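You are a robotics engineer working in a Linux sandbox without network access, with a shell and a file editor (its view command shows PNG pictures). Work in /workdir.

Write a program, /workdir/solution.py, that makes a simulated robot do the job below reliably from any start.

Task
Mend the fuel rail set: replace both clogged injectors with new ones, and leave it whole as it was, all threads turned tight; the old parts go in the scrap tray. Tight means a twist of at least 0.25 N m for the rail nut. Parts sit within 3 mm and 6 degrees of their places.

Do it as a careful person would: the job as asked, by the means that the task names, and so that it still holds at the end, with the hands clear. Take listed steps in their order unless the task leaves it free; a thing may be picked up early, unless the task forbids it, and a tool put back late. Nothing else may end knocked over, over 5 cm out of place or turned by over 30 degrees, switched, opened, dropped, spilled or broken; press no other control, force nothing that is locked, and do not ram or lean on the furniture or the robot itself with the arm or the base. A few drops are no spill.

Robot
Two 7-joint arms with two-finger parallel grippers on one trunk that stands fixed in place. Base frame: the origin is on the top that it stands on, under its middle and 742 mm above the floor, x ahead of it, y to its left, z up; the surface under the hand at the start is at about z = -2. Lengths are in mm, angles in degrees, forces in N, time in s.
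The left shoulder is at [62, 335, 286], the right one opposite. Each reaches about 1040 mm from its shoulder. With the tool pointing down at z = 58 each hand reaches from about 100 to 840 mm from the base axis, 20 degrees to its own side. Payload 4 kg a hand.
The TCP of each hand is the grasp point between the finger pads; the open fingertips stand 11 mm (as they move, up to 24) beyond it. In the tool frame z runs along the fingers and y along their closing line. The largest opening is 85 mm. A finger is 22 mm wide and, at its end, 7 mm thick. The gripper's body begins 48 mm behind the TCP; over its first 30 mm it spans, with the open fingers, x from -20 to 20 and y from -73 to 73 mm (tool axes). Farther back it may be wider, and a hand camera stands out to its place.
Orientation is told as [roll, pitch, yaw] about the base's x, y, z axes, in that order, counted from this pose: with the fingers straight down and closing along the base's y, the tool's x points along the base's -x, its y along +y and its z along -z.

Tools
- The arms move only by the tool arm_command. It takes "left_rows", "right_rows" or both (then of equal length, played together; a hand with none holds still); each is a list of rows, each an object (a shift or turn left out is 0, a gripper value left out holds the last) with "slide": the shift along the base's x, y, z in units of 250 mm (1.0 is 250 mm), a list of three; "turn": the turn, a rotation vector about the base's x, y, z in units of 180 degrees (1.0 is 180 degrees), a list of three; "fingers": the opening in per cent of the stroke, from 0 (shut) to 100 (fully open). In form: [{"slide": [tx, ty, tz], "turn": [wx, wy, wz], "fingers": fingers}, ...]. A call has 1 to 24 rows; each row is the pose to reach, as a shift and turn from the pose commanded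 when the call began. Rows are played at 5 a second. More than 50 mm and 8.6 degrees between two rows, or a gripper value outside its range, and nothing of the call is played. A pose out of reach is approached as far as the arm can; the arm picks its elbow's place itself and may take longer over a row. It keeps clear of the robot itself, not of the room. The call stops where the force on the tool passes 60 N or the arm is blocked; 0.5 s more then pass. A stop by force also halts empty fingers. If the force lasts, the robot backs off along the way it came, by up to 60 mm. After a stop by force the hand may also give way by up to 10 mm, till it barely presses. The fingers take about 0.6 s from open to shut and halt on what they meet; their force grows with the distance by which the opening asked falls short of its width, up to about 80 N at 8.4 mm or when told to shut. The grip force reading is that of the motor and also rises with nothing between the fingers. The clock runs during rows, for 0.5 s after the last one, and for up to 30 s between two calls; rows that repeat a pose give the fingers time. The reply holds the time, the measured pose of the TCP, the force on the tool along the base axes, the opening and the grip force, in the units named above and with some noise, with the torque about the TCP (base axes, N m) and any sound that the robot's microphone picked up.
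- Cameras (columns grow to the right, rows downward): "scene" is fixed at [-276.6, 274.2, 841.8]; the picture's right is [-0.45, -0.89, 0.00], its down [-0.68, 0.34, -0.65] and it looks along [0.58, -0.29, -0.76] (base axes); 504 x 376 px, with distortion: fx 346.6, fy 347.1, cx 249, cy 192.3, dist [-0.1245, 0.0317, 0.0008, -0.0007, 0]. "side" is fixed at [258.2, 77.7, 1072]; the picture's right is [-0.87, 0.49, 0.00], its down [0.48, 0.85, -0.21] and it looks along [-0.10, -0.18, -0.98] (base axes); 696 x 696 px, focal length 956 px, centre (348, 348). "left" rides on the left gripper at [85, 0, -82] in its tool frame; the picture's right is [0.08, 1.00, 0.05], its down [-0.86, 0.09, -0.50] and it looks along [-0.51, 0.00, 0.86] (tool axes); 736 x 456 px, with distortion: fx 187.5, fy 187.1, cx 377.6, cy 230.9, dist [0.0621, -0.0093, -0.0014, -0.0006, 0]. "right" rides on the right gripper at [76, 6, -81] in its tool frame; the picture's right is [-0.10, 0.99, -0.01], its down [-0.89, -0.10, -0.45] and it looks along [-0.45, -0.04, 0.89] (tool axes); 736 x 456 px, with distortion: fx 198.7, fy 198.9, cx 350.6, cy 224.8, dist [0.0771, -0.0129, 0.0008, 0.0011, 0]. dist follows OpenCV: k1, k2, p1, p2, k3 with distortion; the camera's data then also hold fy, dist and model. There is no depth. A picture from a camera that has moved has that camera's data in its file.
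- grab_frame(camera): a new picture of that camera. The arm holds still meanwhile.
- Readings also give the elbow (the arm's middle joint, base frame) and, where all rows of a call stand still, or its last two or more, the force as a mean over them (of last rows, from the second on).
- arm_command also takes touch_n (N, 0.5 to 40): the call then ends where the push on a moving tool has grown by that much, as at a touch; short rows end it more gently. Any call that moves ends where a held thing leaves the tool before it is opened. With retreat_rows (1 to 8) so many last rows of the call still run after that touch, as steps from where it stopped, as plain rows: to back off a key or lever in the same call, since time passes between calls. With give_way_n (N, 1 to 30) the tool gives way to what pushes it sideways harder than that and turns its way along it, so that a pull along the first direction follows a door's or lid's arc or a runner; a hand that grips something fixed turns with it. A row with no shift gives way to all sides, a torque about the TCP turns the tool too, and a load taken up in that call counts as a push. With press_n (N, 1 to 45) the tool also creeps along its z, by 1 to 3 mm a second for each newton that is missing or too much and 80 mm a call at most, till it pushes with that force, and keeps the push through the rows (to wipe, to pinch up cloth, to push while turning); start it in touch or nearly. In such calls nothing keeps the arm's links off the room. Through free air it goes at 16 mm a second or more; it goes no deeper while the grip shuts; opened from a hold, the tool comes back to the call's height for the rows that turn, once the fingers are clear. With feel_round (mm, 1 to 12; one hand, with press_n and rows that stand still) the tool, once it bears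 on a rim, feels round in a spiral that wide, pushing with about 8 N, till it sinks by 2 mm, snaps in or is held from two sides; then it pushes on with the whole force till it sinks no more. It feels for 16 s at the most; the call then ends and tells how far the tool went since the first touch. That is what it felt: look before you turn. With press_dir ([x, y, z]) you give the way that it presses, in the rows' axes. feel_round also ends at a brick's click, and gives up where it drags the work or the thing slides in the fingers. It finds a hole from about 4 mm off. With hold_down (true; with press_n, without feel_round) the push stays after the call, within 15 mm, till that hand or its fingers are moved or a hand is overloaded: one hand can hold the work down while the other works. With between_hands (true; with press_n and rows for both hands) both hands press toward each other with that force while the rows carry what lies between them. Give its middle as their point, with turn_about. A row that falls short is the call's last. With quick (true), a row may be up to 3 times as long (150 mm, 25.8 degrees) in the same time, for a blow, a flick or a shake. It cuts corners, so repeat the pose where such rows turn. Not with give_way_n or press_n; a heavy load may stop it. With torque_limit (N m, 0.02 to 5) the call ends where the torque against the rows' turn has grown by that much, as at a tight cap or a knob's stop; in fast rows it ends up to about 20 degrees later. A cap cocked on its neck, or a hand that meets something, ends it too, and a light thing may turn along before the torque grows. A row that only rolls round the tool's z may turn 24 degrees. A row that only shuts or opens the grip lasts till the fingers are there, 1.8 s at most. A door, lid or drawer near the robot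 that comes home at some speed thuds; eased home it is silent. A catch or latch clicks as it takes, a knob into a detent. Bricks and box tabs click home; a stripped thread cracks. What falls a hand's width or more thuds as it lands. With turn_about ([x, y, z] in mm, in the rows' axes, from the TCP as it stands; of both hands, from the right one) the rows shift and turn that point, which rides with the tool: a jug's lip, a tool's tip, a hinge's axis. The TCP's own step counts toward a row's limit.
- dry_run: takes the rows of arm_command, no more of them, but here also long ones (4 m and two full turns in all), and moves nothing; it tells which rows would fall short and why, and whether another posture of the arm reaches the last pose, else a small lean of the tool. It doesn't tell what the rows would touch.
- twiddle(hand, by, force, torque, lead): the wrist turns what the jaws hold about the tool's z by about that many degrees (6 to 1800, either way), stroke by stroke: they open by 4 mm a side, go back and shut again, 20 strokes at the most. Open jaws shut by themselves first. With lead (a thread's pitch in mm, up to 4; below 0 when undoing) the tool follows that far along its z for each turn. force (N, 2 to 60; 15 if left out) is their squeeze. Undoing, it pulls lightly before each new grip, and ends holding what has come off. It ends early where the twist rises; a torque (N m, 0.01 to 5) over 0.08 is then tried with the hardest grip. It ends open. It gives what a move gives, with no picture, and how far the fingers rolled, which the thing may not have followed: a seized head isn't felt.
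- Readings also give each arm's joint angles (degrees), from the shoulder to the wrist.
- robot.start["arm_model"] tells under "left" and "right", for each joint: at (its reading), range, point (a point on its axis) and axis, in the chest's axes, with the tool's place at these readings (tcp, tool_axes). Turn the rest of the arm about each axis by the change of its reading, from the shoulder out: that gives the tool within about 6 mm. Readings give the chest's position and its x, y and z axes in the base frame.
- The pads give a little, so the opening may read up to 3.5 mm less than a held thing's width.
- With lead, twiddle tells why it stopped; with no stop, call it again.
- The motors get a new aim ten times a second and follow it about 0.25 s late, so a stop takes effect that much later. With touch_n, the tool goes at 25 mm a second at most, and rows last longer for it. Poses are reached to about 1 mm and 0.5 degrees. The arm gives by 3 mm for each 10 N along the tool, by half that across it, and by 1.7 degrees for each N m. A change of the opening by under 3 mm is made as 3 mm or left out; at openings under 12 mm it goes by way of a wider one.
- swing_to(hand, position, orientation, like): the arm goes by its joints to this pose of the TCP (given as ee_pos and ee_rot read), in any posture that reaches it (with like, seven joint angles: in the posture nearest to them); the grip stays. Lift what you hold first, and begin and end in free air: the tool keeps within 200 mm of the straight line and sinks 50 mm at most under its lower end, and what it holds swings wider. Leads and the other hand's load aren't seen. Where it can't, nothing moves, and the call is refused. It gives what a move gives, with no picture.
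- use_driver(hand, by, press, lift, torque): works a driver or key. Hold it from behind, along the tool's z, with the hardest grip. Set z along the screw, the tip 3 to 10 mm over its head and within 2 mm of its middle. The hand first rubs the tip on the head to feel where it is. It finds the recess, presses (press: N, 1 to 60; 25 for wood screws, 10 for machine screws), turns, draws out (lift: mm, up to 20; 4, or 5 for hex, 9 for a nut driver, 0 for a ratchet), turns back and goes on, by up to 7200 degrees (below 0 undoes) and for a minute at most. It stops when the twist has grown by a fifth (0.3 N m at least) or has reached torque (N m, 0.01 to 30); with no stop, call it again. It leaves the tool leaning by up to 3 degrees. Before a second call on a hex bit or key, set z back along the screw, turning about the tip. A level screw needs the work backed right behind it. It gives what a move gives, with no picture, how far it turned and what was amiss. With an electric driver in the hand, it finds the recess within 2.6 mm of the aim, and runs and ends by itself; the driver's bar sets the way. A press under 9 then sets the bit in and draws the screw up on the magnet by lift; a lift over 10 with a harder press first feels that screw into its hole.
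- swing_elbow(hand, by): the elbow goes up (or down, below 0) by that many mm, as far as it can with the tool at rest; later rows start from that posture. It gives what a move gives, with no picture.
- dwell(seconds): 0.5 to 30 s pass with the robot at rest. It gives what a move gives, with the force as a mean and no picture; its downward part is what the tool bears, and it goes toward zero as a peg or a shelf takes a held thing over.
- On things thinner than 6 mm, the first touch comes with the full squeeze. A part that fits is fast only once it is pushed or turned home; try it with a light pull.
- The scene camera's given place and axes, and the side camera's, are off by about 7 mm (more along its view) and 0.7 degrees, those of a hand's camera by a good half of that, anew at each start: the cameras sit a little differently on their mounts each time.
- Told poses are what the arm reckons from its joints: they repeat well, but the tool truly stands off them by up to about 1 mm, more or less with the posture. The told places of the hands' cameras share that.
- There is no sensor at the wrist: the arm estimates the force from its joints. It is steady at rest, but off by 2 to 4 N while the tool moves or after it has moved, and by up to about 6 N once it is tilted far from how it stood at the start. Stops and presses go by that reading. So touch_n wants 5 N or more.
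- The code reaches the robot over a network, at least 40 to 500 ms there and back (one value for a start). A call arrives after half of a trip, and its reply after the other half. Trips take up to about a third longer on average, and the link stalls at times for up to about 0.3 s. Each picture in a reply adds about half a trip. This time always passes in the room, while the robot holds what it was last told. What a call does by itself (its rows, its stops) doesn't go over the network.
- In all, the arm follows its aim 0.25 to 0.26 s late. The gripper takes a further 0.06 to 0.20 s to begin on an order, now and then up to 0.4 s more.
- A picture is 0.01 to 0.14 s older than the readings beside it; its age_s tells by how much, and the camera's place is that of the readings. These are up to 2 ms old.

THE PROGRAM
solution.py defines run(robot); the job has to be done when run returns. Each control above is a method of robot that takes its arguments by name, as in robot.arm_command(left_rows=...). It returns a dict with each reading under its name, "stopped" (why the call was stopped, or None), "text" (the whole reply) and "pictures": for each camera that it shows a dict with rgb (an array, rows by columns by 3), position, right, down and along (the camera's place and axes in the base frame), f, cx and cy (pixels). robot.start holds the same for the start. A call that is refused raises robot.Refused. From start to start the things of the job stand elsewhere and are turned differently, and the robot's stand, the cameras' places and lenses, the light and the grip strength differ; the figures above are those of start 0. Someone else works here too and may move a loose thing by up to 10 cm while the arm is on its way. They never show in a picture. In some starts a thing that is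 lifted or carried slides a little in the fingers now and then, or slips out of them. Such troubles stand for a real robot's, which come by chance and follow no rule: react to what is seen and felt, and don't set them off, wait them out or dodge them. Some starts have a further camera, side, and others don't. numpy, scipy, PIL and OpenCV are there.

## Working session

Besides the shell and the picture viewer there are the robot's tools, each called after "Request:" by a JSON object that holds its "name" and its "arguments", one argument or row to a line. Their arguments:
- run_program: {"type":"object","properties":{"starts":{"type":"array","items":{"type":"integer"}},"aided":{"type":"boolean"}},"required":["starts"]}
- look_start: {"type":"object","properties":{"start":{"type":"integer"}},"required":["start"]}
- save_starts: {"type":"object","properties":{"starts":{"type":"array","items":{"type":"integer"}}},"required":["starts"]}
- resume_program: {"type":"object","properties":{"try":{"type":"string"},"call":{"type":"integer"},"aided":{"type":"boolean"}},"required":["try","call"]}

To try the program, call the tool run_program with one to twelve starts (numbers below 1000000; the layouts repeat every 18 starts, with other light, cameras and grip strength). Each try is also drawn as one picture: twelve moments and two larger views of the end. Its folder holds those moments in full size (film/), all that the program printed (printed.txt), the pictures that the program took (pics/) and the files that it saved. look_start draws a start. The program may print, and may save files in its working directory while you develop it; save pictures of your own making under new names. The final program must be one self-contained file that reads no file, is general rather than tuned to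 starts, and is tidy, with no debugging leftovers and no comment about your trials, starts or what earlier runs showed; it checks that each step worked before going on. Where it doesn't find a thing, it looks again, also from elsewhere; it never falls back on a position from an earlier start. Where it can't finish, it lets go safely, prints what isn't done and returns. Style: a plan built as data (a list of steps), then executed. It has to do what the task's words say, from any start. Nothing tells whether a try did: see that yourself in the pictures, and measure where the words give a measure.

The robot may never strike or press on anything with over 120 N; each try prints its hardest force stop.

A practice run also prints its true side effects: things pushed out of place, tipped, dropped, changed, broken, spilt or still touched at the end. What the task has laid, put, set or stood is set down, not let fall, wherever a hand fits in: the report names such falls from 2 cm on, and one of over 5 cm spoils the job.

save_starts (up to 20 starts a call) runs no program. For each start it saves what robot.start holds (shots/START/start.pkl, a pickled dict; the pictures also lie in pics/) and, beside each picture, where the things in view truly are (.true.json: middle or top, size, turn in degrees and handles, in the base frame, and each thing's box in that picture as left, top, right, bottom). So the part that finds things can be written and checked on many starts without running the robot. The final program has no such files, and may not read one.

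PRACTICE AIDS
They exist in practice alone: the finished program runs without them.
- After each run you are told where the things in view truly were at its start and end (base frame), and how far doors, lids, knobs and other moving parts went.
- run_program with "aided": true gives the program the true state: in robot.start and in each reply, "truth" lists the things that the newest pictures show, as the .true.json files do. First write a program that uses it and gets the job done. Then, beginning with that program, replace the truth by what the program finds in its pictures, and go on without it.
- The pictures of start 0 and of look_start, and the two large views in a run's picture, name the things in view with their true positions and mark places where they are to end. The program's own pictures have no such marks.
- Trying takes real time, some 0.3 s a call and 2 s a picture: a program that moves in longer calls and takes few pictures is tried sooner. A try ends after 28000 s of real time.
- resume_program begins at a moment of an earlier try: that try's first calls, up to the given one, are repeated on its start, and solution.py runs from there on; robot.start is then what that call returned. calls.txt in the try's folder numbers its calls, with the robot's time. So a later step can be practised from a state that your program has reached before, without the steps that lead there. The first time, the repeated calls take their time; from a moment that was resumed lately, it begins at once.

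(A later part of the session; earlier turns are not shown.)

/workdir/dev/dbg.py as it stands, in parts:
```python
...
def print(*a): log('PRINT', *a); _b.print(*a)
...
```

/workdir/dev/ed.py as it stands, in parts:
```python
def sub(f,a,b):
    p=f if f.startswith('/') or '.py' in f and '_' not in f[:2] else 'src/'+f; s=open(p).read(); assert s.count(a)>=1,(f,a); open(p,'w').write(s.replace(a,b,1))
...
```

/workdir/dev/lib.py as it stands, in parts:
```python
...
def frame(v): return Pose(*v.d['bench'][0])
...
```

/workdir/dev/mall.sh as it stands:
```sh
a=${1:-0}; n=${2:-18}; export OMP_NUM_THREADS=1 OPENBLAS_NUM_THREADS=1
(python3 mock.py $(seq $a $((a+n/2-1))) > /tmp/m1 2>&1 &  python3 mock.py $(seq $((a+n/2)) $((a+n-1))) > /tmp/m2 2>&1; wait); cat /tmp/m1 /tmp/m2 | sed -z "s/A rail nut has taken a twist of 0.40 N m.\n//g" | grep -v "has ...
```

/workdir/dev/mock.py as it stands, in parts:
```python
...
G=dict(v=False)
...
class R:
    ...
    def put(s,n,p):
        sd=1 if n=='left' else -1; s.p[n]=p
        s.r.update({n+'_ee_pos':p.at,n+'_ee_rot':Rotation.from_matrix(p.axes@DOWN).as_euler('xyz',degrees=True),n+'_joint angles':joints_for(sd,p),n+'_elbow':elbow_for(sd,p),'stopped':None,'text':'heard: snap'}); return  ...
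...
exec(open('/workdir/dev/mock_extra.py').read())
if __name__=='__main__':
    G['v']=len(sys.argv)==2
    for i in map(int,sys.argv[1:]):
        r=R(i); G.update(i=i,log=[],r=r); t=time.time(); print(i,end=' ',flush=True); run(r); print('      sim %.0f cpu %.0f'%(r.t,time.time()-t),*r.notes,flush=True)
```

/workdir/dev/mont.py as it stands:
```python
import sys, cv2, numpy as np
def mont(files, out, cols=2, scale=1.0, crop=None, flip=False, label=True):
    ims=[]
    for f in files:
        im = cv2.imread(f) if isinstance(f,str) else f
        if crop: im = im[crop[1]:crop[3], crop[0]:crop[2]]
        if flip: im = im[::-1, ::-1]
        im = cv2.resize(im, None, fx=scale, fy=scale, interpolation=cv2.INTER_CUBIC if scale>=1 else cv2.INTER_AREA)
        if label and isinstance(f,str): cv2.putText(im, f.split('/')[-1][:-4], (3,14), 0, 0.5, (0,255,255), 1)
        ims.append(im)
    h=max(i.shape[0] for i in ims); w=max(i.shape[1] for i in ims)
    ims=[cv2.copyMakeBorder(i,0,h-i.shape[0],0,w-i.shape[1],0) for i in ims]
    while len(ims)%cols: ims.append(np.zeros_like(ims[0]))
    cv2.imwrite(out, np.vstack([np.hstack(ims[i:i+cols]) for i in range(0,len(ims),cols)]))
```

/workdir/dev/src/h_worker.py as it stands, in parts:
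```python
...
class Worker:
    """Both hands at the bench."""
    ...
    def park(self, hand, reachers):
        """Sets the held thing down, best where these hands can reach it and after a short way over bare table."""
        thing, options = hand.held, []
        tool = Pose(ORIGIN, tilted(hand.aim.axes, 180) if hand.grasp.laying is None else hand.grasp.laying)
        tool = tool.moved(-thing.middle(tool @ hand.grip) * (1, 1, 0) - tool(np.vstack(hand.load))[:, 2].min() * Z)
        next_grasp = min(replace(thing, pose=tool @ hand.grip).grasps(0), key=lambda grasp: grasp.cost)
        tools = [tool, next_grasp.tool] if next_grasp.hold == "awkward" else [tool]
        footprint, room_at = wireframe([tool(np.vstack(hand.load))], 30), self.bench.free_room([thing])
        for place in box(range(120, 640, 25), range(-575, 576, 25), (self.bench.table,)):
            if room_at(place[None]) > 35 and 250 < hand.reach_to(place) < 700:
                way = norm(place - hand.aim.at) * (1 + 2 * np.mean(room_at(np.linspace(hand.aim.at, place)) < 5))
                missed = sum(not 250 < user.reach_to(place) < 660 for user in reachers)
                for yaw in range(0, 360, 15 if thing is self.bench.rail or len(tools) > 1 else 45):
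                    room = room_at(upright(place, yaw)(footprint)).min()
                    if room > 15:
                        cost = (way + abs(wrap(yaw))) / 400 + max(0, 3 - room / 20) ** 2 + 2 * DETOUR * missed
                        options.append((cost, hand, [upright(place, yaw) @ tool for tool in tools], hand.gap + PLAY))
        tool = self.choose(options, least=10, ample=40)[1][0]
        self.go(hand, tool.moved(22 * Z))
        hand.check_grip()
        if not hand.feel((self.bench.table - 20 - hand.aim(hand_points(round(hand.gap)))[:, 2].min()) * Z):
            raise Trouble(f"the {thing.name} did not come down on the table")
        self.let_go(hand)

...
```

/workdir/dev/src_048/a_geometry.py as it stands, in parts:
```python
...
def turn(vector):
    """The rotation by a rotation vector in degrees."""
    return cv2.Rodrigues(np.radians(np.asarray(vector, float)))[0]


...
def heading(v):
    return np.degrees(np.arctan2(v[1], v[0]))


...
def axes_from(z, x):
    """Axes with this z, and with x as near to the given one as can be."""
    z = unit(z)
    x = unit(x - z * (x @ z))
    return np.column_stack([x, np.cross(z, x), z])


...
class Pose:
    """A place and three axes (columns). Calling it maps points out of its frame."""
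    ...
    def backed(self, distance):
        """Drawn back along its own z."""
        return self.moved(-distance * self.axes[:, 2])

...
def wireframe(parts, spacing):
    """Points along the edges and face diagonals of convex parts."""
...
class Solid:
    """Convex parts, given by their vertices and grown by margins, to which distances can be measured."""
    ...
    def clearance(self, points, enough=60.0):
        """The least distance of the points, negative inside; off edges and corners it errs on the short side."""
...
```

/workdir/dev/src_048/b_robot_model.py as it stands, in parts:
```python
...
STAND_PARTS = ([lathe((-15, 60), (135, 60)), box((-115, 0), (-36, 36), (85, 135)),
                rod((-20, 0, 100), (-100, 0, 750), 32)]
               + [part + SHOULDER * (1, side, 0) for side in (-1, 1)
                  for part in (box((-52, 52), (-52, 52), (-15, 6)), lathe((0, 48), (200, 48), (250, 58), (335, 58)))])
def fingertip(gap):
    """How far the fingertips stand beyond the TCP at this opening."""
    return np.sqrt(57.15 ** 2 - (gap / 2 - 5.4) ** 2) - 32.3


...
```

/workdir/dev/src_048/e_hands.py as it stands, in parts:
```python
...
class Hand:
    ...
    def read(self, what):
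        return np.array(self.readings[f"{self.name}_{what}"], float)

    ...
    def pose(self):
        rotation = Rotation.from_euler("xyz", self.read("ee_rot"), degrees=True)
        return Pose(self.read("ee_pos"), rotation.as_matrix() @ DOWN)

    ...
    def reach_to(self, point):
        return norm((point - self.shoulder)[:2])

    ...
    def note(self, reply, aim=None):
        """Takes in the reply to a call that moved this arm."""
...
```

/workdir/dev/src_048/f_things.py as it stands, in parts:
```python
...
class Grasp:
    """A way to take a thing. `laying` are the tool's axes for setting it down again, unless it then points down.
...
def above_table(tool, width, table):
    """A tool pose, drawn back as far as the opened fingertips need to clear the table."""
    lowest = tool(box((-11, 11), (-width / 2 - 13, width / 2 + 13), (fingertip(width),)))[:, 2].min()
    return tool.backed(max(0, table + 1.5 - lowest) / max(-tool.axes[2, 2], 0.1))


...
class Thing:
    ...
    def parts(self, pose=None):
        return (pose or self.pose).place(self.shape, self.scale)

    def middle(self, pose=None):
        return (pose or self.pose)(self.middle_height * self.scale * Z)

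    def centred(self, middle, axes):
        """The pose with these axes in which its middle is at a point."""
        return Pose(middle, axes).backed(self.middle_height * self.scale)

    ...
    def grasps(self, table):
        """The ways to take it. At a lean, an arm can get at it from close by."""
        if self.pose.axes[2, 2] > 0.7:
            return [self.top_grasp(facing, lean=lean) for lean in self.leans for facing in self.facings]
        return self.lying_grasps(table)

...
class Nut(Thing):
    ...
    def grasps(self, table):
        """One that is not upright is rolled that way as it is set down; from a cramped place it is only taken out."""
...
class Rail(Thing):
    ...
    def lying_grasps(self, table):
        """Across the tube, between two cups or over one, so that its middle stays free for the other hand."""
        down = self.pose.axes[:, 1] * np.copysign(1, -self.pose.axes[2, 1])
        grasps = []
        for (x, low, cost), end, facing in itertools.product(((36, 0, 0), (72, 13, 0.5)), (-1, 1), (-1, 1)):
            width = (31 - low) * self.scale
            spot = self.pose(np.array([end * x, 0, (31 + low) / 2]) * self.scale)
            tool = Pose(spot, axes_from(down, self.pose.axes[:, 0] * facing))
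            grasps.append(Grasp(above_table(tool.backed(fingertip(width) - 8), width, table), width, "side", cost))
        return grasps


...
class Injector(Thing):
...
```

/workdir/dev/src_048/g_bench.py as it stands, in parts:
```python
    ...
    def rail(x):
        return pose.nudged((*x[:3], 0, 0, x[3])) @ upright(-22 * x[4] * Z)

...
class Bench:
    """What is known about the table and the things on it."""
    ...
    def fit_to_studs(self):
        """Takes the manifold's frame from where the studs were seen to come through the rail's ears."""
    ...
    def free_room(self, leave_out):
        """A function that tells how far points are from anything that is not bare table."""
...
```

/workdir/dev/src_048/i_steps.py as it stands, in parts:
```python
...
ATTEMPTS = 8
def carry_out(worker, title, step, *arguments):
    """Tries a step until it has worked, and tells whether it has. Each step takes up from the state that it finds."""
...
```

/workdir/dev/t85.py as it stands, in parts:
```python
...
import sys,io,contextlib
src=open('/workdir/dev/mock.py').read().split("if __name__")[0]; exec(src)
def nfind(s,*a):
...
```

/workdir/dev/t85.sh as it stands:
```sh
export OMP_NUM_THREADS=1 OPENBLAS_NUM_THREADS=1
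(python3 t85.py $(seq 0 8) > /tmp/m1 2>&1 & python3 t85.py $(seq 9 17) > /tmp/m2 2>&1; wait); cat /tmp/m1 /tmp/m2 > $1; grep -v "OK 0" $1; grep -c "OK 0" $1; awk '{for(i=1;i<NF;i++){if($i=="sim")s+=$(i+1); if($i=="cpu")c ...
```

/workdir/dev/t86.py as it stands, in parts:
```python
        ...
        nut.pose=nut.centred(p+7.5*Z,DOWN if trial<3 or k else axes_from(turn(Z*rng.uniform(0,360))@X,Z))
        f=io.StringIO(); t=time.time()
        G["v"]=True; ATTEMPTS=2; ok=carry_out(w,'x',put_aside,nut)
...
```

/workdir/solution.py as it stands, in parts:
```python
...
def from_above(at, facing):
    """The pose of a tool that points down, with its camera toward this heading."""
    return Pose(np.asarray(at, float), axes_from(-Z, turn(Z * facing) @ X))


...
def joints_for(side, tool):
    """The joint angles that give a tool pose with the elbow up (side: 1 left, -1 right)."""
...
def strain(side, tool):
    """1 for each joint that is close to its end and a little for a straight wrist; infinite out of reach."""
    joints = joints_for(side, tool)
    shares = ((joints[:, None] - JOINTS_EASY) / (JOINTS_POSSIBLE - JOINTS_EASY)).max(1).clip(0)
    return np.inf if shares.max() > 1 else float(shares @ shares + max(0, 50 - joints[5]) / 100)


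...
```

```bash
cd /workdir/dev; export OMP_NUM_THREADS=1; sed -i 's/f=io.StringIO(); t=time.time()/f=io.StringIO(); t=time.time(); print("taker",nut.taker.name,nut.home.at,[min(strain(h.side,nut.top_grasp(0,H).tool) for H in nut.homes()) for h in w.hands])/' t86.py; (T=1 python3 t86.py 17 > /tmp/a 2>&1 & T=3 python3 t86.py 9 > /tmp/b 2>&1; wait); grep -v look_at /tmp/a /tmp/b | cut -c1-150
```

```text
/tmp/a:taker left [ 221.6 -219.3  118.6] [0.0, inf]
/tmp/a:      choose r c6.3 r28 awkward [ 418.8 -233.    23. ] 32
/tmp/a:      choose r c5.3 r28 awkward [ 418.8 -233.    23. ] 32
/tmp/a:      park r c3.4 r14  [324.6 208.   22.2] 40
/tmp/a:      choose r c6.2 r33 awkward [319.5 226.8  24.7] 12
/tmp/a:      choose r c5.2 r33 awkward [319.5 226.8  24.7] 12
/tmp/a:      park r c1.0 r31  [308.2 246.8  19.1] 36
/tmp/a:      choose r c5.0 r21 top [320.  250.   21.8] 0
/tmp/a:      choose r c4.0 r21 top [320.  250.   21.8] 0
/tmp/a:      park r c0.7 r35  [320.  250.   21.8] 0
/tmp/a:      choose r c5.0 r29 top [320.  250.   21.8] 0
/tmp/a:      choose r c4.0 r29 top [320.  250.   21.8] 0
/tmp/a:      park r c0.7 r40  [320.  250.   21.8] 0
/tmp/a:      choose r c5.0 r29 top [320.  250.   21.8] 0
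/tmp/a:      choose r c4.0 r29 top [320.  250.   21.8] 0
/tmp/a:      park r c0.8 r43  [320.  250.   21.8] 0
/tmp/a:      choose r c5.0 r29 top [320.  250.   21.8] 0
/tmp/a:      choose r c4.0 r29 top [320.  250.   21.8] 0
/tmp/a:      park r c0.8 r37  [320.  275.   21.8] 0
/tmp/a:Trouble in the step 'x': no hand can bring the nut to its place.
/tmp/a:      choose r c5.0 r29 top [320.  275.   21.8] 0
/tmp/a:      choose r c4.0 r29 top [320.  275.   21.8] 0
/tmp/a:      park r c0.9 r32  [320.  275.   21.8] 0
/tmp/a:      choose r c5.0 r27 top [320.  275.   21.8] 0
/tmp/a:      choose r c4.0 r27 top [320.  275.   21.8] 0
/tmp/a:      park r c1.1 r39  [320.  300.   21.8] 0
/tmp/a:      choose r c5.0 r18 top [320.  300.   21.8] 0
/tmp/a:      choose r c4.0 r18 top [320.  300.   21.8] 0
/tmp/a:      park r c0.9 r28  [320.  275.   21.8] 0
/tmp/a:      choose r c5.0 r27 top [320.  275.   21.8] 0
/tmp/a:      choose r c4.0 r27 top [320.  275.   21.8] 0
/tmp/a:      park r c1.0 r42  [320.  275.   21.8] 0
/tmp/a:      choose r c5.0 r10 top [320.  275.   21.8] 0
/tmp/a:      choose r c4.0 r10 top [320.  275.   21.8] 0
/tmp/a:      park r c1.2 r41  [320.  300.   21.8] 0
/tmp/a:      choose r c5.0 r26 top [320.  300.   21.8] 0
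/tmp/a:      choose r c4.0 r26 top [320.  300.   21.8] 0
/tmp/a:      park r c1.1 r31  [320.  300.   21.8] 0
/tmp/a:Trouble in the step 'x': no hand can bring the nut to its place.
/tmp/a:17 1 r [ 415. -226.] FAIL 0  sim 606 cpu 52
/tmp/b:taker right [222.1 -35.2 115.5] [0.037835737539759794, 0.08319484017842392]
/tmp/b:      choose r c6.3 r50 awkward [ 296.  -363.6   21.1] 32
/tmp/b:      choose r c5.3 r50 awkward [ 296.  -363.6   21.1] 32
/tmp/b:Trouble in the step 'x': there is no pose with room enough.
/tmp/b:      park r c0.9 r54  [ 470.  -370.5   27.2] 0
/tmp/b:      choose r c6.3 r23 awkward [ 471.4 -382.7   21.1] 32
/tmp/b:      choose r c5.3 r23 awkward [ 471.4 -382.7   21.1] 32
/tmp/b:Trouble in the step 'x': there is no pose with room enough.
/tmp/b:9 3 r [ 288. -364.] FAIL 0  sim 66 cpu 9
```

```bash
cd /workdir/dev; pkill -f t85.py; diff -r src src_048; md5sum ../solution.py ../solution_048.py.bak; python3 - <<'E'
from lib import *
for reach in range(250,380,10):
    t=from_above((60+reach,330,22),0); print(reach,[round(min(strain(1,from_above((60+reach,330,z),f)) for f in range(0,360,20)),2) for z in (15,30,70)],joints_for(1,t)[[3,5]].round())
E
```

```text
diff -r src/h_worker.py src_048/h_worker.py
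289c289
<                 for yaw in range(0, 360, 15 if thing is self.bench.rail or len(tools) > 1 else 45):
---
>                 for yaw in range(0, 360, 15 if thing is self.bench.rail else 45):
0f14601953a2635bc9883f85265f32b9  ../solution.py
0f14601953a2635bc9883f85265f32b9  ../solution_048.py.bak
250 [inf, inf, 1.38] [143.   6.]
260 [inf, inf, 0.99] [141.   7.]
270 [inf, inf, 0.69] [139.   9.]
280 [inf, inf, 0.5] [138.  10.]
290 [inf, 1.26, 0.4] [136.  11.]
300 [inf, 1.06, 0.35] [134.  13.]
310 [1.27, 0.91, 0.31] [132.  14.]
320 [1.1, 0.78, 0.27] [130.  16.]
330 [0.95, 0.67, 0.25] [129.  17.]
340 [0.81, 0.57, 0.23] [127.  18.]
350 [0.69, 0.48, 0.22] [125.  20.]
360 [0.58, 0.41, 0.2] [123.  21.]
370 [0.49, 0.35, 0.19] [121.  22.]
```

```bash
cd /workdir/dev; python3 - <<'E'
from ed import sub
sub('h_worker.py','missed = sum(not 250 < user.reach_to(place) < 660','missed = sum(not 315 < user.reach_to(place) < 660')
E
time timeout 570 bash t85.sh /tmp/r2
```

```text
9 2 l [149. 462.] OK 3 {'there is no pose with '} sim 231 cpu 19
9 3 r [ 288. -364.] OK 2 {'there is no pose with '} sim 234 cpu 15
70
132.847 7.90278
real	5m0.549s
user	9m17.949s
sys	0m0.732s
```

```bash
cd /workdir/dev; sed -n '/^class Injector/,$p' src/f_things.py; cat > t88.py <<'E'
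"""fetching dropped injectors and rails, kinematically"""
import sys,io,contextlib,os
src=open('/workdir/dev/mock.py').read().split("if __name__")[0]; exec(src)
def lying(b,c,yaw,roll):
    A=turn(Z*yaw)@turn(Y*90)@turn(Z*roll); return Pose(np.array([*c[:2],b.table+9.9*b.scale])-A[:,2]*32*b.scale,A)
def ifind(s,*a):
    if s.mounted or s.pose.axes[2,2]>0.97 or abs(s.pose.axes[2,2])<0.05 or s.middle()[2]>120: return s.pose,1.
    return lying(G['b'],s.middle(),heading(s.pose.axes[:,2]),G['rng'].choice((10,170))),1.
Injector.find=ifind
VERB=os.environ.get('T'); OFF=int(os.environ.get('OFF',0))
for i in map(int,sys.argv[1:]):
    for trial in ([int(VERB)] if VERB else range(OFF,OFF+6)):
        r=R(i); rng=np.random.default_rng(i*100+trial); G.update(i=i,log=[],r=r,rng=rng); w=Worker(r)
        for h in w.hands: h.note(r.put(h.name,h.rest))
        w.bench=b=Bench([]); b.fit_to_studs(); kind=trial%3
        for n in b.nuts: n.lost=True
        b.rail.home=b.rail.pose; b.rail.mounted=False; b.rail.lost=kind<2
        if kind==0:
            for k in b.clogged_seats: b.seated[k].lost=True
            thing=b.spares[0]; step=(fit_new_injector,0)
        elif kind==1: thing=b.seated[b.clogged_seats[0]]; thing.mounted=False; step=(scrap_injector,0); thing.taker=w.hands[rng.integers(2)]
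        else: thing=b.rail; step=(put_back_rail,); thing.taker=min(w.hands,key=lambda h:abs(h.reach_to(thing.pose.at)-400))
        room=b.free_room([thing]); S=Solid(b.parts([thing])+STAND_PARTS)
        while True:
            p=b.frame((rng.uniform(-480,480),rng.uniform(-200,300),0))
            if kind<2: P=lying(b,p,rng.uniform(0,360),rng.choice((10,170)))
            else:
                roll=rng.choice((0,90,-90)); P=thing.centred(p+(22 if roll==0 else 11)*b.scale*Z,turn(Z*rng.uniform(0,360))@turn(X*roll))
            if room(p[None])>10 and S.clearance(wireframe(thing.parts(P),10))>3: break
        thing.pose=P
        f=io.StringIO(); t=time.time()
        if VERB: G['v']=True; ATTEMPTS=3; ok=carry_out(w,'x',*step)
        else:
            with contextlib.redirect_stdout(f): ok=carry_out(w,'x',*step)
        tr=[l.split(': ')[1][:30] for l in f.getvalue().splitlines() if ': ' in l]
        print(i,trial,('new','old','rail')[kind],p[:2].round(),'OK' if ok else 'FAIL',len(tr),set(tr) or '','sim %.0f cpu %.0f'%(r.t,time.time()-t),flush=True)
E
sed 's/t85/t88/g' t85.sh > t88.sh; time timeout 575 bash t88.sh /tmp/q0
```

```text
class Injector(Thing):
    tint: str = "green"

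    name, shape, facings = "injector", INJECTOR, {facing: (wrap(facing + 90) / 60) ** 2 for facing in range(0, 360, 15)}
    middle_height, tip_height, top_width, sight_error = 39.0, 55.0, 12.8, 0.0
    slides, sure_outlines = (FIXED, 3, 5, 10), 1

    @property
    def leans(self):
        return (0, -9, 9) if self.mounted else (0,)

    def outlines(self, pose):
        body, ends = pose.place(INJECTOR_BODY, self.scale), pose.place(INJECTOR_ENDS, self.scale)
        return [(self.tint, body, ends + pose.place(INJECTOR_SOCKET, self.scale)), ("any", ends, body),
                ("line", pose.place(INJECTOR_RINGS, self.scale), body + ends)]

    def overlap(self, views, pose=None):
        return overlap(views, *self.outlines(pose or self.pose)[0])

    def fit(self, views, pose):
        """Where it comes out nearly upright, it is taken to stand."""
        x, shares = align(views, lambda x: self.outlines(self.nudged(pose, x)), (4, 4, 4, 5, 5, 20))
        pose = self.nudged(pose, x)
        if angle_between(pose.axes[:, 2], Z) < 5:
            pose = self.centred(self.middle(pose), turn(Z * heading(pose.axes[:, 0])))
        return pose, 0.6 * self.overlap(views, pose) + shares @ (0.2, 0.1, 0.1)

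    def best_fits(self, views, guesses, count):
        """Fits from so many of the likeliest guesses that differ clearly."""
        different = []
        for guess in sorted(guesses, key=lambda pose: -self.overlap(views, pose)):
            if len(different) < count and all(norm(guess.way_to(other)[1]) > 35 for other in different):
                different.append(guess)
        return [self.fit(views, guess) for guess in different]

    def rolled_fits(self, views, pose):
        return self.best_fits(views, [pose @ upright(ORIGIN, roll) for roll in range(0, 360, 15)], 2)

    def fits(self, views, near, reach, table):
        """Fits at the nearest patch of its colour, whichever way it lies or stands there."""
        chart, sightings = Chart.around(near, reach + 30, 1.5), []
        for view in views:
            patches = chart.patches(chart.votes([view], lambda view: view.mask(self.tint)) > 0.5, 150, 2500)
            middles = [patch.mean(0) for patch in patches if norm(patch.mean(0) - near) < reach]
            sightings += [(view, middle) for middle in sorted(middles, key=lambda middle: norm(middle - near))[:1]]
        if not sightings:
            return []
        middle, rests = crossing(sightings), [turn(Y * 90) @ turn(Z * roll) for roll in (10, 170, 270)] + [np.eye(3)]
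        turned = [turn(Z * yaw) @ rest for yaw in range(0, 360, 15) for rest in rests]
        fits = self.best_fits(views, [self.centred(middle + 2 * axes[:, 1], axes) for axes in turned], 4)
        likeliest = max(fits, key=lambda fit: fit[1])[0]
        return fits + [fit for end_for_end in (0, 180)
                       for fit in self.rolled_fits(views, self.nudged(likeliest, (0, 0, 0, 0, end_for_end, 0)))]

    def lying_grasps(self, table):
        """Across the nozzle end or, where that is cramped, elsewhere."""
        axis = self.pose.axes[:, 2]
        across, grasps = unit(np.cross(axis, Z)), []
        down, levelling = np.cross(axis, across), tilted(self.pose.axes, 90) @ self.pose.axes.T
        for (hold, height, width, closing, cost), pitch, lean, facing in itertools.product(
                [("side", 12, 17.8, across, 0), ("side", 17.5, 19.8, across, 0.7),
                 ("awkward", 62, 12.8, across, 0.5), ("awkward", 32, 63.5, axis, 0.5)],
                (0, -13, 13, -26, 26, -39, 39), (0, -9, 9), (-1, 1)):
            along = np.cross(closing, down)
            axes = turn(along * lean) @ turn(closing * pitch) @ axes_from(down, along * facing)
            spot, width = self.pose((height + 0.12 * pitch * (closing is across)) * self.scale * Z), width * self.scale
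            tool = above_table(Pose(spot, axes).backed(fingertip(width) - 8), width, table)
            grasps.append(Grasp(tool, width, hold, cost + (pitch / 30) ** 2 + (lean / 8) ** 2, levelling @ axes))
        return grasps
0 2 rail [103. 428.] FAIL 8 {'there is no pose with room eno'} sim 85 cpu 6
Traceback (most recent call last):
  File "/workdir/dev/t88.py", line 34, in <module>
    with contextlib.redirect_stdout(f): ok=carry_out(w,'x',*step)
                                           ~~~~~~~~~^^^^^^^^^^^^^
  File "/workdir/dev/src/i_steps.py", line 337, in carry_out
    step(worker, *arguments)
    ~~~~^^^^^^^^^^^^^^^^^^^^
  File "/workdir/dev/src/i_steps.py", line 247, in put_back_rail
    hand = worker.fetch(rail)
  File "/workdir/dev/src/h_worker.py", line 265, in fetch
    return self.hand_over(hand, self.other(hand))
           ~~~~~~~~~~~~~~^^^^^^^^^^^^^^^^^^^^^^^^
  File "/workdir/dev/src/h_worker.py", line 359, in hand_over
    thing.pose, match = self.see_held_out(giver, taker, taking)
                        ~~~~~~~~~~~~~~~~~^^^^^^^^^^^^^^^^^^^^^^
  File "/workdir/dev/src/h_worker.py", line 351, in see_held_out
    slid.sort(key=lambda pose: -thing.overlap(views, pose))
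    ~~~~~~~~~^^^^^^^^^^^^^^^^^^^^^^^^^^^^^^^^^^^^^^^^^^^^^^
  File "/workdir/dev/src/h_worker.py", line 351, in <lambda>
    slid.sort(key=lambda pose: -thing.overlap(views, pose))
                                ~~~~~~~~~~~~~^^^^^^^^^^^^^
  File "/workdir/dev/src/f_things.py", line 260, in overlap
    return overlap(views, *self.outlines(pose)[0])
  File "/workdir/dev/src/c_views.py", line 262, in overlap
    pixels = view.project(np.vstack(parts))
             ^^^^^^^^^^^^
AttributeError: 'FV' object has no attribute 'project'
Traceback (most recent call last):
  File "/workdir/dev/t88.py", line 34, in <module>
    with contextlib.redirect_stdout(f): ok=carry_out(w,'x',*step)
                                           ~~~~~~~~~^^^^^^^^^^^^^
  File "/workdir/dev/src/i_steps.py", line 337, in carry_out
    step(worker, *arguments)
    ~~~~^^^^^^^^^^^^^^^^^^^^
  File "/workdir/dev/src/i_steps.py", line 247, in put_back_rail
    hand = worker.fetch(rail)
  File "/workdir/dev/src/h_worker.py", line 265, in fetch
    return self.hand_over(hand, self.other(hand))
           ~~~~~~~~~~~~~~^^^^^^^^^^^^^^^^^^^^^^^^
  File "/workdir/dev/src/h_worker.py", line 359, in hand_over
    thing.pose, match = self.see_held_out(giver, taker, taking)
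                        ~~~~~~~~~~~~~~~~~^^^^^^^^^^^^^^^^^^^^^^
  File "/workdir/dev/src/h_worker.py", line 351, in see_held_out
    slid.sort(key=lambda pose: -thing.overlap(views, pose))
    ~~~~~~~~~^^^^^^^^^^^^^^^^^^^^^^^^^^^^^^^^^^^^^^^^^^^^^^
  File "/workdir/dev/src/h_worker.py", line 351, in <lambda>
    slid.sort(key=lambda pose: -thing.overlap(views, pose))
                                ~~~~~~~~~~~~~^^^^^^^^^^^^^
  File "/workdir/dev/src/f_things.py", line 260, in overlap
    return overlap(views, *self.outlines(pose)[0])
  File "/workdir/dev/src/c_views.py", line 262, in overlap
    pixels = view.project(np.vstack(parts))
             ^^^^^^^^^^^^
AttributeError: 'FV' object has no attribute 'project'
6
7.39344 0.491803
real	0m25.325s
user	0m37.309s
sys	0m0.201s
```

```bash
cd /workdir/dev; sed -i 's/^Injector.find=ifind/Injector.find=ifind; Rail.overlap=lambda *a:1./' t88.py; time timeout 575 bash t88.sh /tmp/q0
```

```text
0 2 rail [103. 428.] FAIL 8 {'there is no pose with room eno'} sim 85 cpu 6
12 5 rail [201. 506.] FAIL 8 {'the rail lay too cramped to be'} sim 187 cpu 7
13 2 rail [119. 399.] FAIL 8 {'there is no pose with room eno'} sim 77 cpu 6
15 2 rail [ 154. -385.] FAIL 8 {'the rail lay too cramped to be'} sim 316 cpu 10
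104
70.8611 3.62037
real	3m26.765s
user	6m35.501s
sys	0m0.640s
```

```bash
cd /workdir/dev; sed -i 's/        thing.pose=P$/        thing.pose=P; VERB and print(P.axes,thing.middle(),[h.reach_to(thing.middle()) for h in w.hands])/' t88.py; export OMP_NUM_THREADS=1; for a in "2 0" "5 12" "2 13" "2 15"; do set -- $a; T=$1 python3 t88.py $2 2>&1 | grep -v look_at | cut -c1-160; done; grep -h "slipped" ../runs/*/printed.txt | sed 's/.*: the //; s/ out of.*//' | sort | uniq -c; for r in 026 028 029 030 038 041 048; do grep -h "slipped" ../runs/${r}_*/printed.txt; done | sed 's/.*: the //; s/ out of.*//' | sort | uniq -c
```

```text
[[ 0.5  0.  -0.9]
 [-0.9  0.  -0.5]
 [ 0.   1.   0. ]] [102.9 427.6   8.3] [np.float64(106.60825009380964), np.float64(758.8145624593853)]
Trouble in the step 'x': there is no pose with room enough.
Trouble in the step 'x': there is no pose with room enough.
Trouble in the step 'x': there is no pose with room enough.
0 2 rail [103. 428.] FAIL 0  sim 32 cpu 2
[[ 0.9  0.  -0.5]
 [-0.5  0.  -0.9]
 [ 0.   1.   0. ]] [201.2 506.4   4.6] [np.float64(225.93661093611243), np.float64(848.2038652261582)]
      drag_out l c2.5 r55  [206.7 506.6  60.4] 20
Trouble in the step 'x': the rail lay too cramped to be gripped.
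      drag_out l c2.5 r55  [206.7 506.6  60.4] 20
Trouble in the step 'x': the rail lay too cramped to be gripped.
      drag_out l c2.5 r55  [202.6 510.1  59.7] 20
Trouble in the step 'x': the rail lay too cramped to be gripped.
12 5 rail [201. 506.] FAIL 0  sim 67 cpu 3
[[ 1.   0.1  0. ]
 [-0.1  1.   0. ]
 [ 0.   0.   1. ]] [119.4 399.2  17.6] [np.float64(91.15951105811855), np.float64(731.58175741597)]
Trouble in the step 'x': there is no pose with room enough.
Trouble in the step 'x': there is no pose with room enough.
Trouble in the step 'x': there is no pose with room enough.
13 2 rail [119. 399.] FAIL 0  sim 29 cpu 2
[[-0.1  1.   0. ]
 [-1.  -0.1  0. ]
 [ 0.   0.   1. ]] [ 154.  -384.7   19.4] [np.float64(720.8432146734451), np.float64(108.78542363535462)]
      drag_out l c3.2 r11  [ 152.9 -383.7   90.1] 20
Trouble in the step 'x': the rail lay too cramped to be gripped.
      drag_out l c3.2 r26  [ 157.5 -382.7   88.5] 20
Trouble in the step 'x': the rail lay too cramped to be gripped.
      drag_out l c3.2 r11  [ 153.3 -379.3   89.2] 20
Trouble in the step 'x': the rail lay too cramped to be gripped.
15 2 rail [ 154. -385.] FAIL 0  sim 112 cpu 4
    104 injector slipped
    116 nut slipped
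     24 rail slipped
     16 injector slipped
     12 nut slipped
      5 rail slipped
```

```bash
cd /workdir/dev; cat > p21.py <<'E'
from ed import sub
sub('f_things.py','''        grasps = []
        for (x, low, cost), end, facing in itertools.product(((36, 0, 0), (72, 13, 0.5)), (-1, 1), (-1, 1)):
''','''        places, grasps = ((36, 0, 0), (72, 13, 0.5)), []
        for (x, low, cost), end, facing, lean in itertools.product(places, (-1, 1), (-1, 1), self.leans):
''')
sub('f_things.py','''            tool = Pose(spot, axes_from(down, self.pose.axes[:, 0] * facing))
            grasps.append(Grasp(above_table(tool.backed(fingertip(width) - 8), width, table), width, "side", cost))
''','''            tool = Pose(spot, axes_from(down, self.pose.axes[:, 0] * facing) @ turn(Y * lean))
            tool = above_table(tool.backed(fingertip(width) - 8), width, table)
            grasps.append(Grasp(tool, width, "side", cost + abs(lean) / 6, tool.axes if lean else None))
''')
E
python3 p21.py; time timeout 575 bash t88.sh /tmp/q1
```

```text
0 2 rail [103. 428.] FAIL 8 {'there is no pose with room eno'} sim 85 cpu 7
13 2 rail [119. 399.] FAIL 8 {'there is no pose with room eno'} sim 77 cpu 6
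15 2 rail [ 154. -385.] FAIL 8 {'the rail lay too cramped to be'} sim 316 cpu 11
105
69.75 3.73148
real	3m29.255s
user	6m36.957s
sys	0m0.712s
```

```bash
cd /workdir/dev; time bash mall.sh 0 18
```

```text
0 ok sim 1187 cpu 36 Pl427/0 Tl40 S33/0s Pr281/0 Tr40 S50/1s S38/4s r:side r20 A0 r:side r4 A0
1 ok sim 1179 cpu 30 Kr130 Pl204/9 Tl40 Pl322/0 Tl40 l:side r6 A0 S21/0s r:side r4 A0 Kr130
2 ok sim 1159 cpu 30 ELBOW ELBOW ELBOW Pl343/0 Tl40 Pl389/0 Tl40 S34/0s r:side r8 A0 l:side r20 A1
3 ok sim 1165 cpu 30 Pl242/0 Tl40 Pl364/0 Tl40 S16/0s l:side r26 A0 r:side r22 A9 S34/0s
4 ok sim 1219 cpu 30 Kr130 Pl218/0 Tl40 Pl404/0 Tl40 r:side r22 A1 r:side r5 A0 Kr130
5 ok sim 1187 cpu 30 Pl262/0 Tl40 Pr393/0 Tr40 S36/0s r:side r31 A0 l:side r9 A1
6 ok sim 1159 cpu 30 Pl251/0 Tl52 Pl306/0 Tl40 S33/0s r:side r6 A1 r:side r24 A1
7 ok sim 1257 cpu 34 Pl265/0 Tl40 Pr400/0 Tr40 S30/0s r:awkward r8 l:side r18 A0 S39/0s r:side r32 A0
8 ok sim 1165 cpu 29 Pr318/0 Tr40 Pr280/0 Tr40 r:side r3 A0 r:side r55 A0
9 ok sim 1218 cpu 34 ELBOW ELBOW ELBOW Pl218/9 Tl40 Pl304/0 Tl40 S31/0s r:awkward r5 S36/0s l:side r36 A0 S33/0s r:side r26 A1
10 ok sim 1166 cpu 30 Pr289/0 Tr40 Pr237/0 Tr40 l:side r14 A1 r:side r9 A1
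11 ok sim 1171 cpu 31 Pl339/0 Tl40 Pr283/0 Tr52 r:side r30 A1 r:side r6 A1 S21/0s
12 ok sim 1160 cpu 30 Pl335/0 Tl40 Pr351/0 Tr40 r:side r34 A0 S35/0s r:side r25 A1
13 ok sim 1137 cpu 27 Pl315/0 Tl40 Pr356/0 Tr40 S32/0s r:side r11 A0
14 ok sim 1163 cpu 30 Pr364/0 Tr52 Pr328/0 Tr52 S44/0s S37/0s r:side r1 S22/0s A3 r:side r6 A1 S23/0s S23/0s
15 ok sim 1179 cpu 31 Pr392/0 Tr52 Pr305/0 Tr40 S27/0s r:side r23 A0 r:side r36 A0
16 ok sim 1157 cpu 30 Pl259/0 Tl40 Pr430/0 Tr40 l:side r7 A1 r:side r4 S21/0s A1
17 ok sim 1212 cpu 30 Pl393/0 Tl40 S35/0s Pr222/0 Tr40 l:side r3 A0 r:side r24 A0
real	4m39.665s
user	9m1.896s
sys	0m0.636s
```

```bash
cd /workdir/dev; ./final.sh | head -5; cp ../solution.py ../solution_049.py.bak; cp -r src src_049; md5sum ../solution.py
```

```text
used once: ['run', '__call__', '__matmul__']
unused in fit_on_edge ['row', 'row']
unused in fits ['reach', 'table']
unused in fits ['table']
lines 2340 longest 120
7e350e8e56dd87f8524d66cdfe2a6a92  ../solution.py
```

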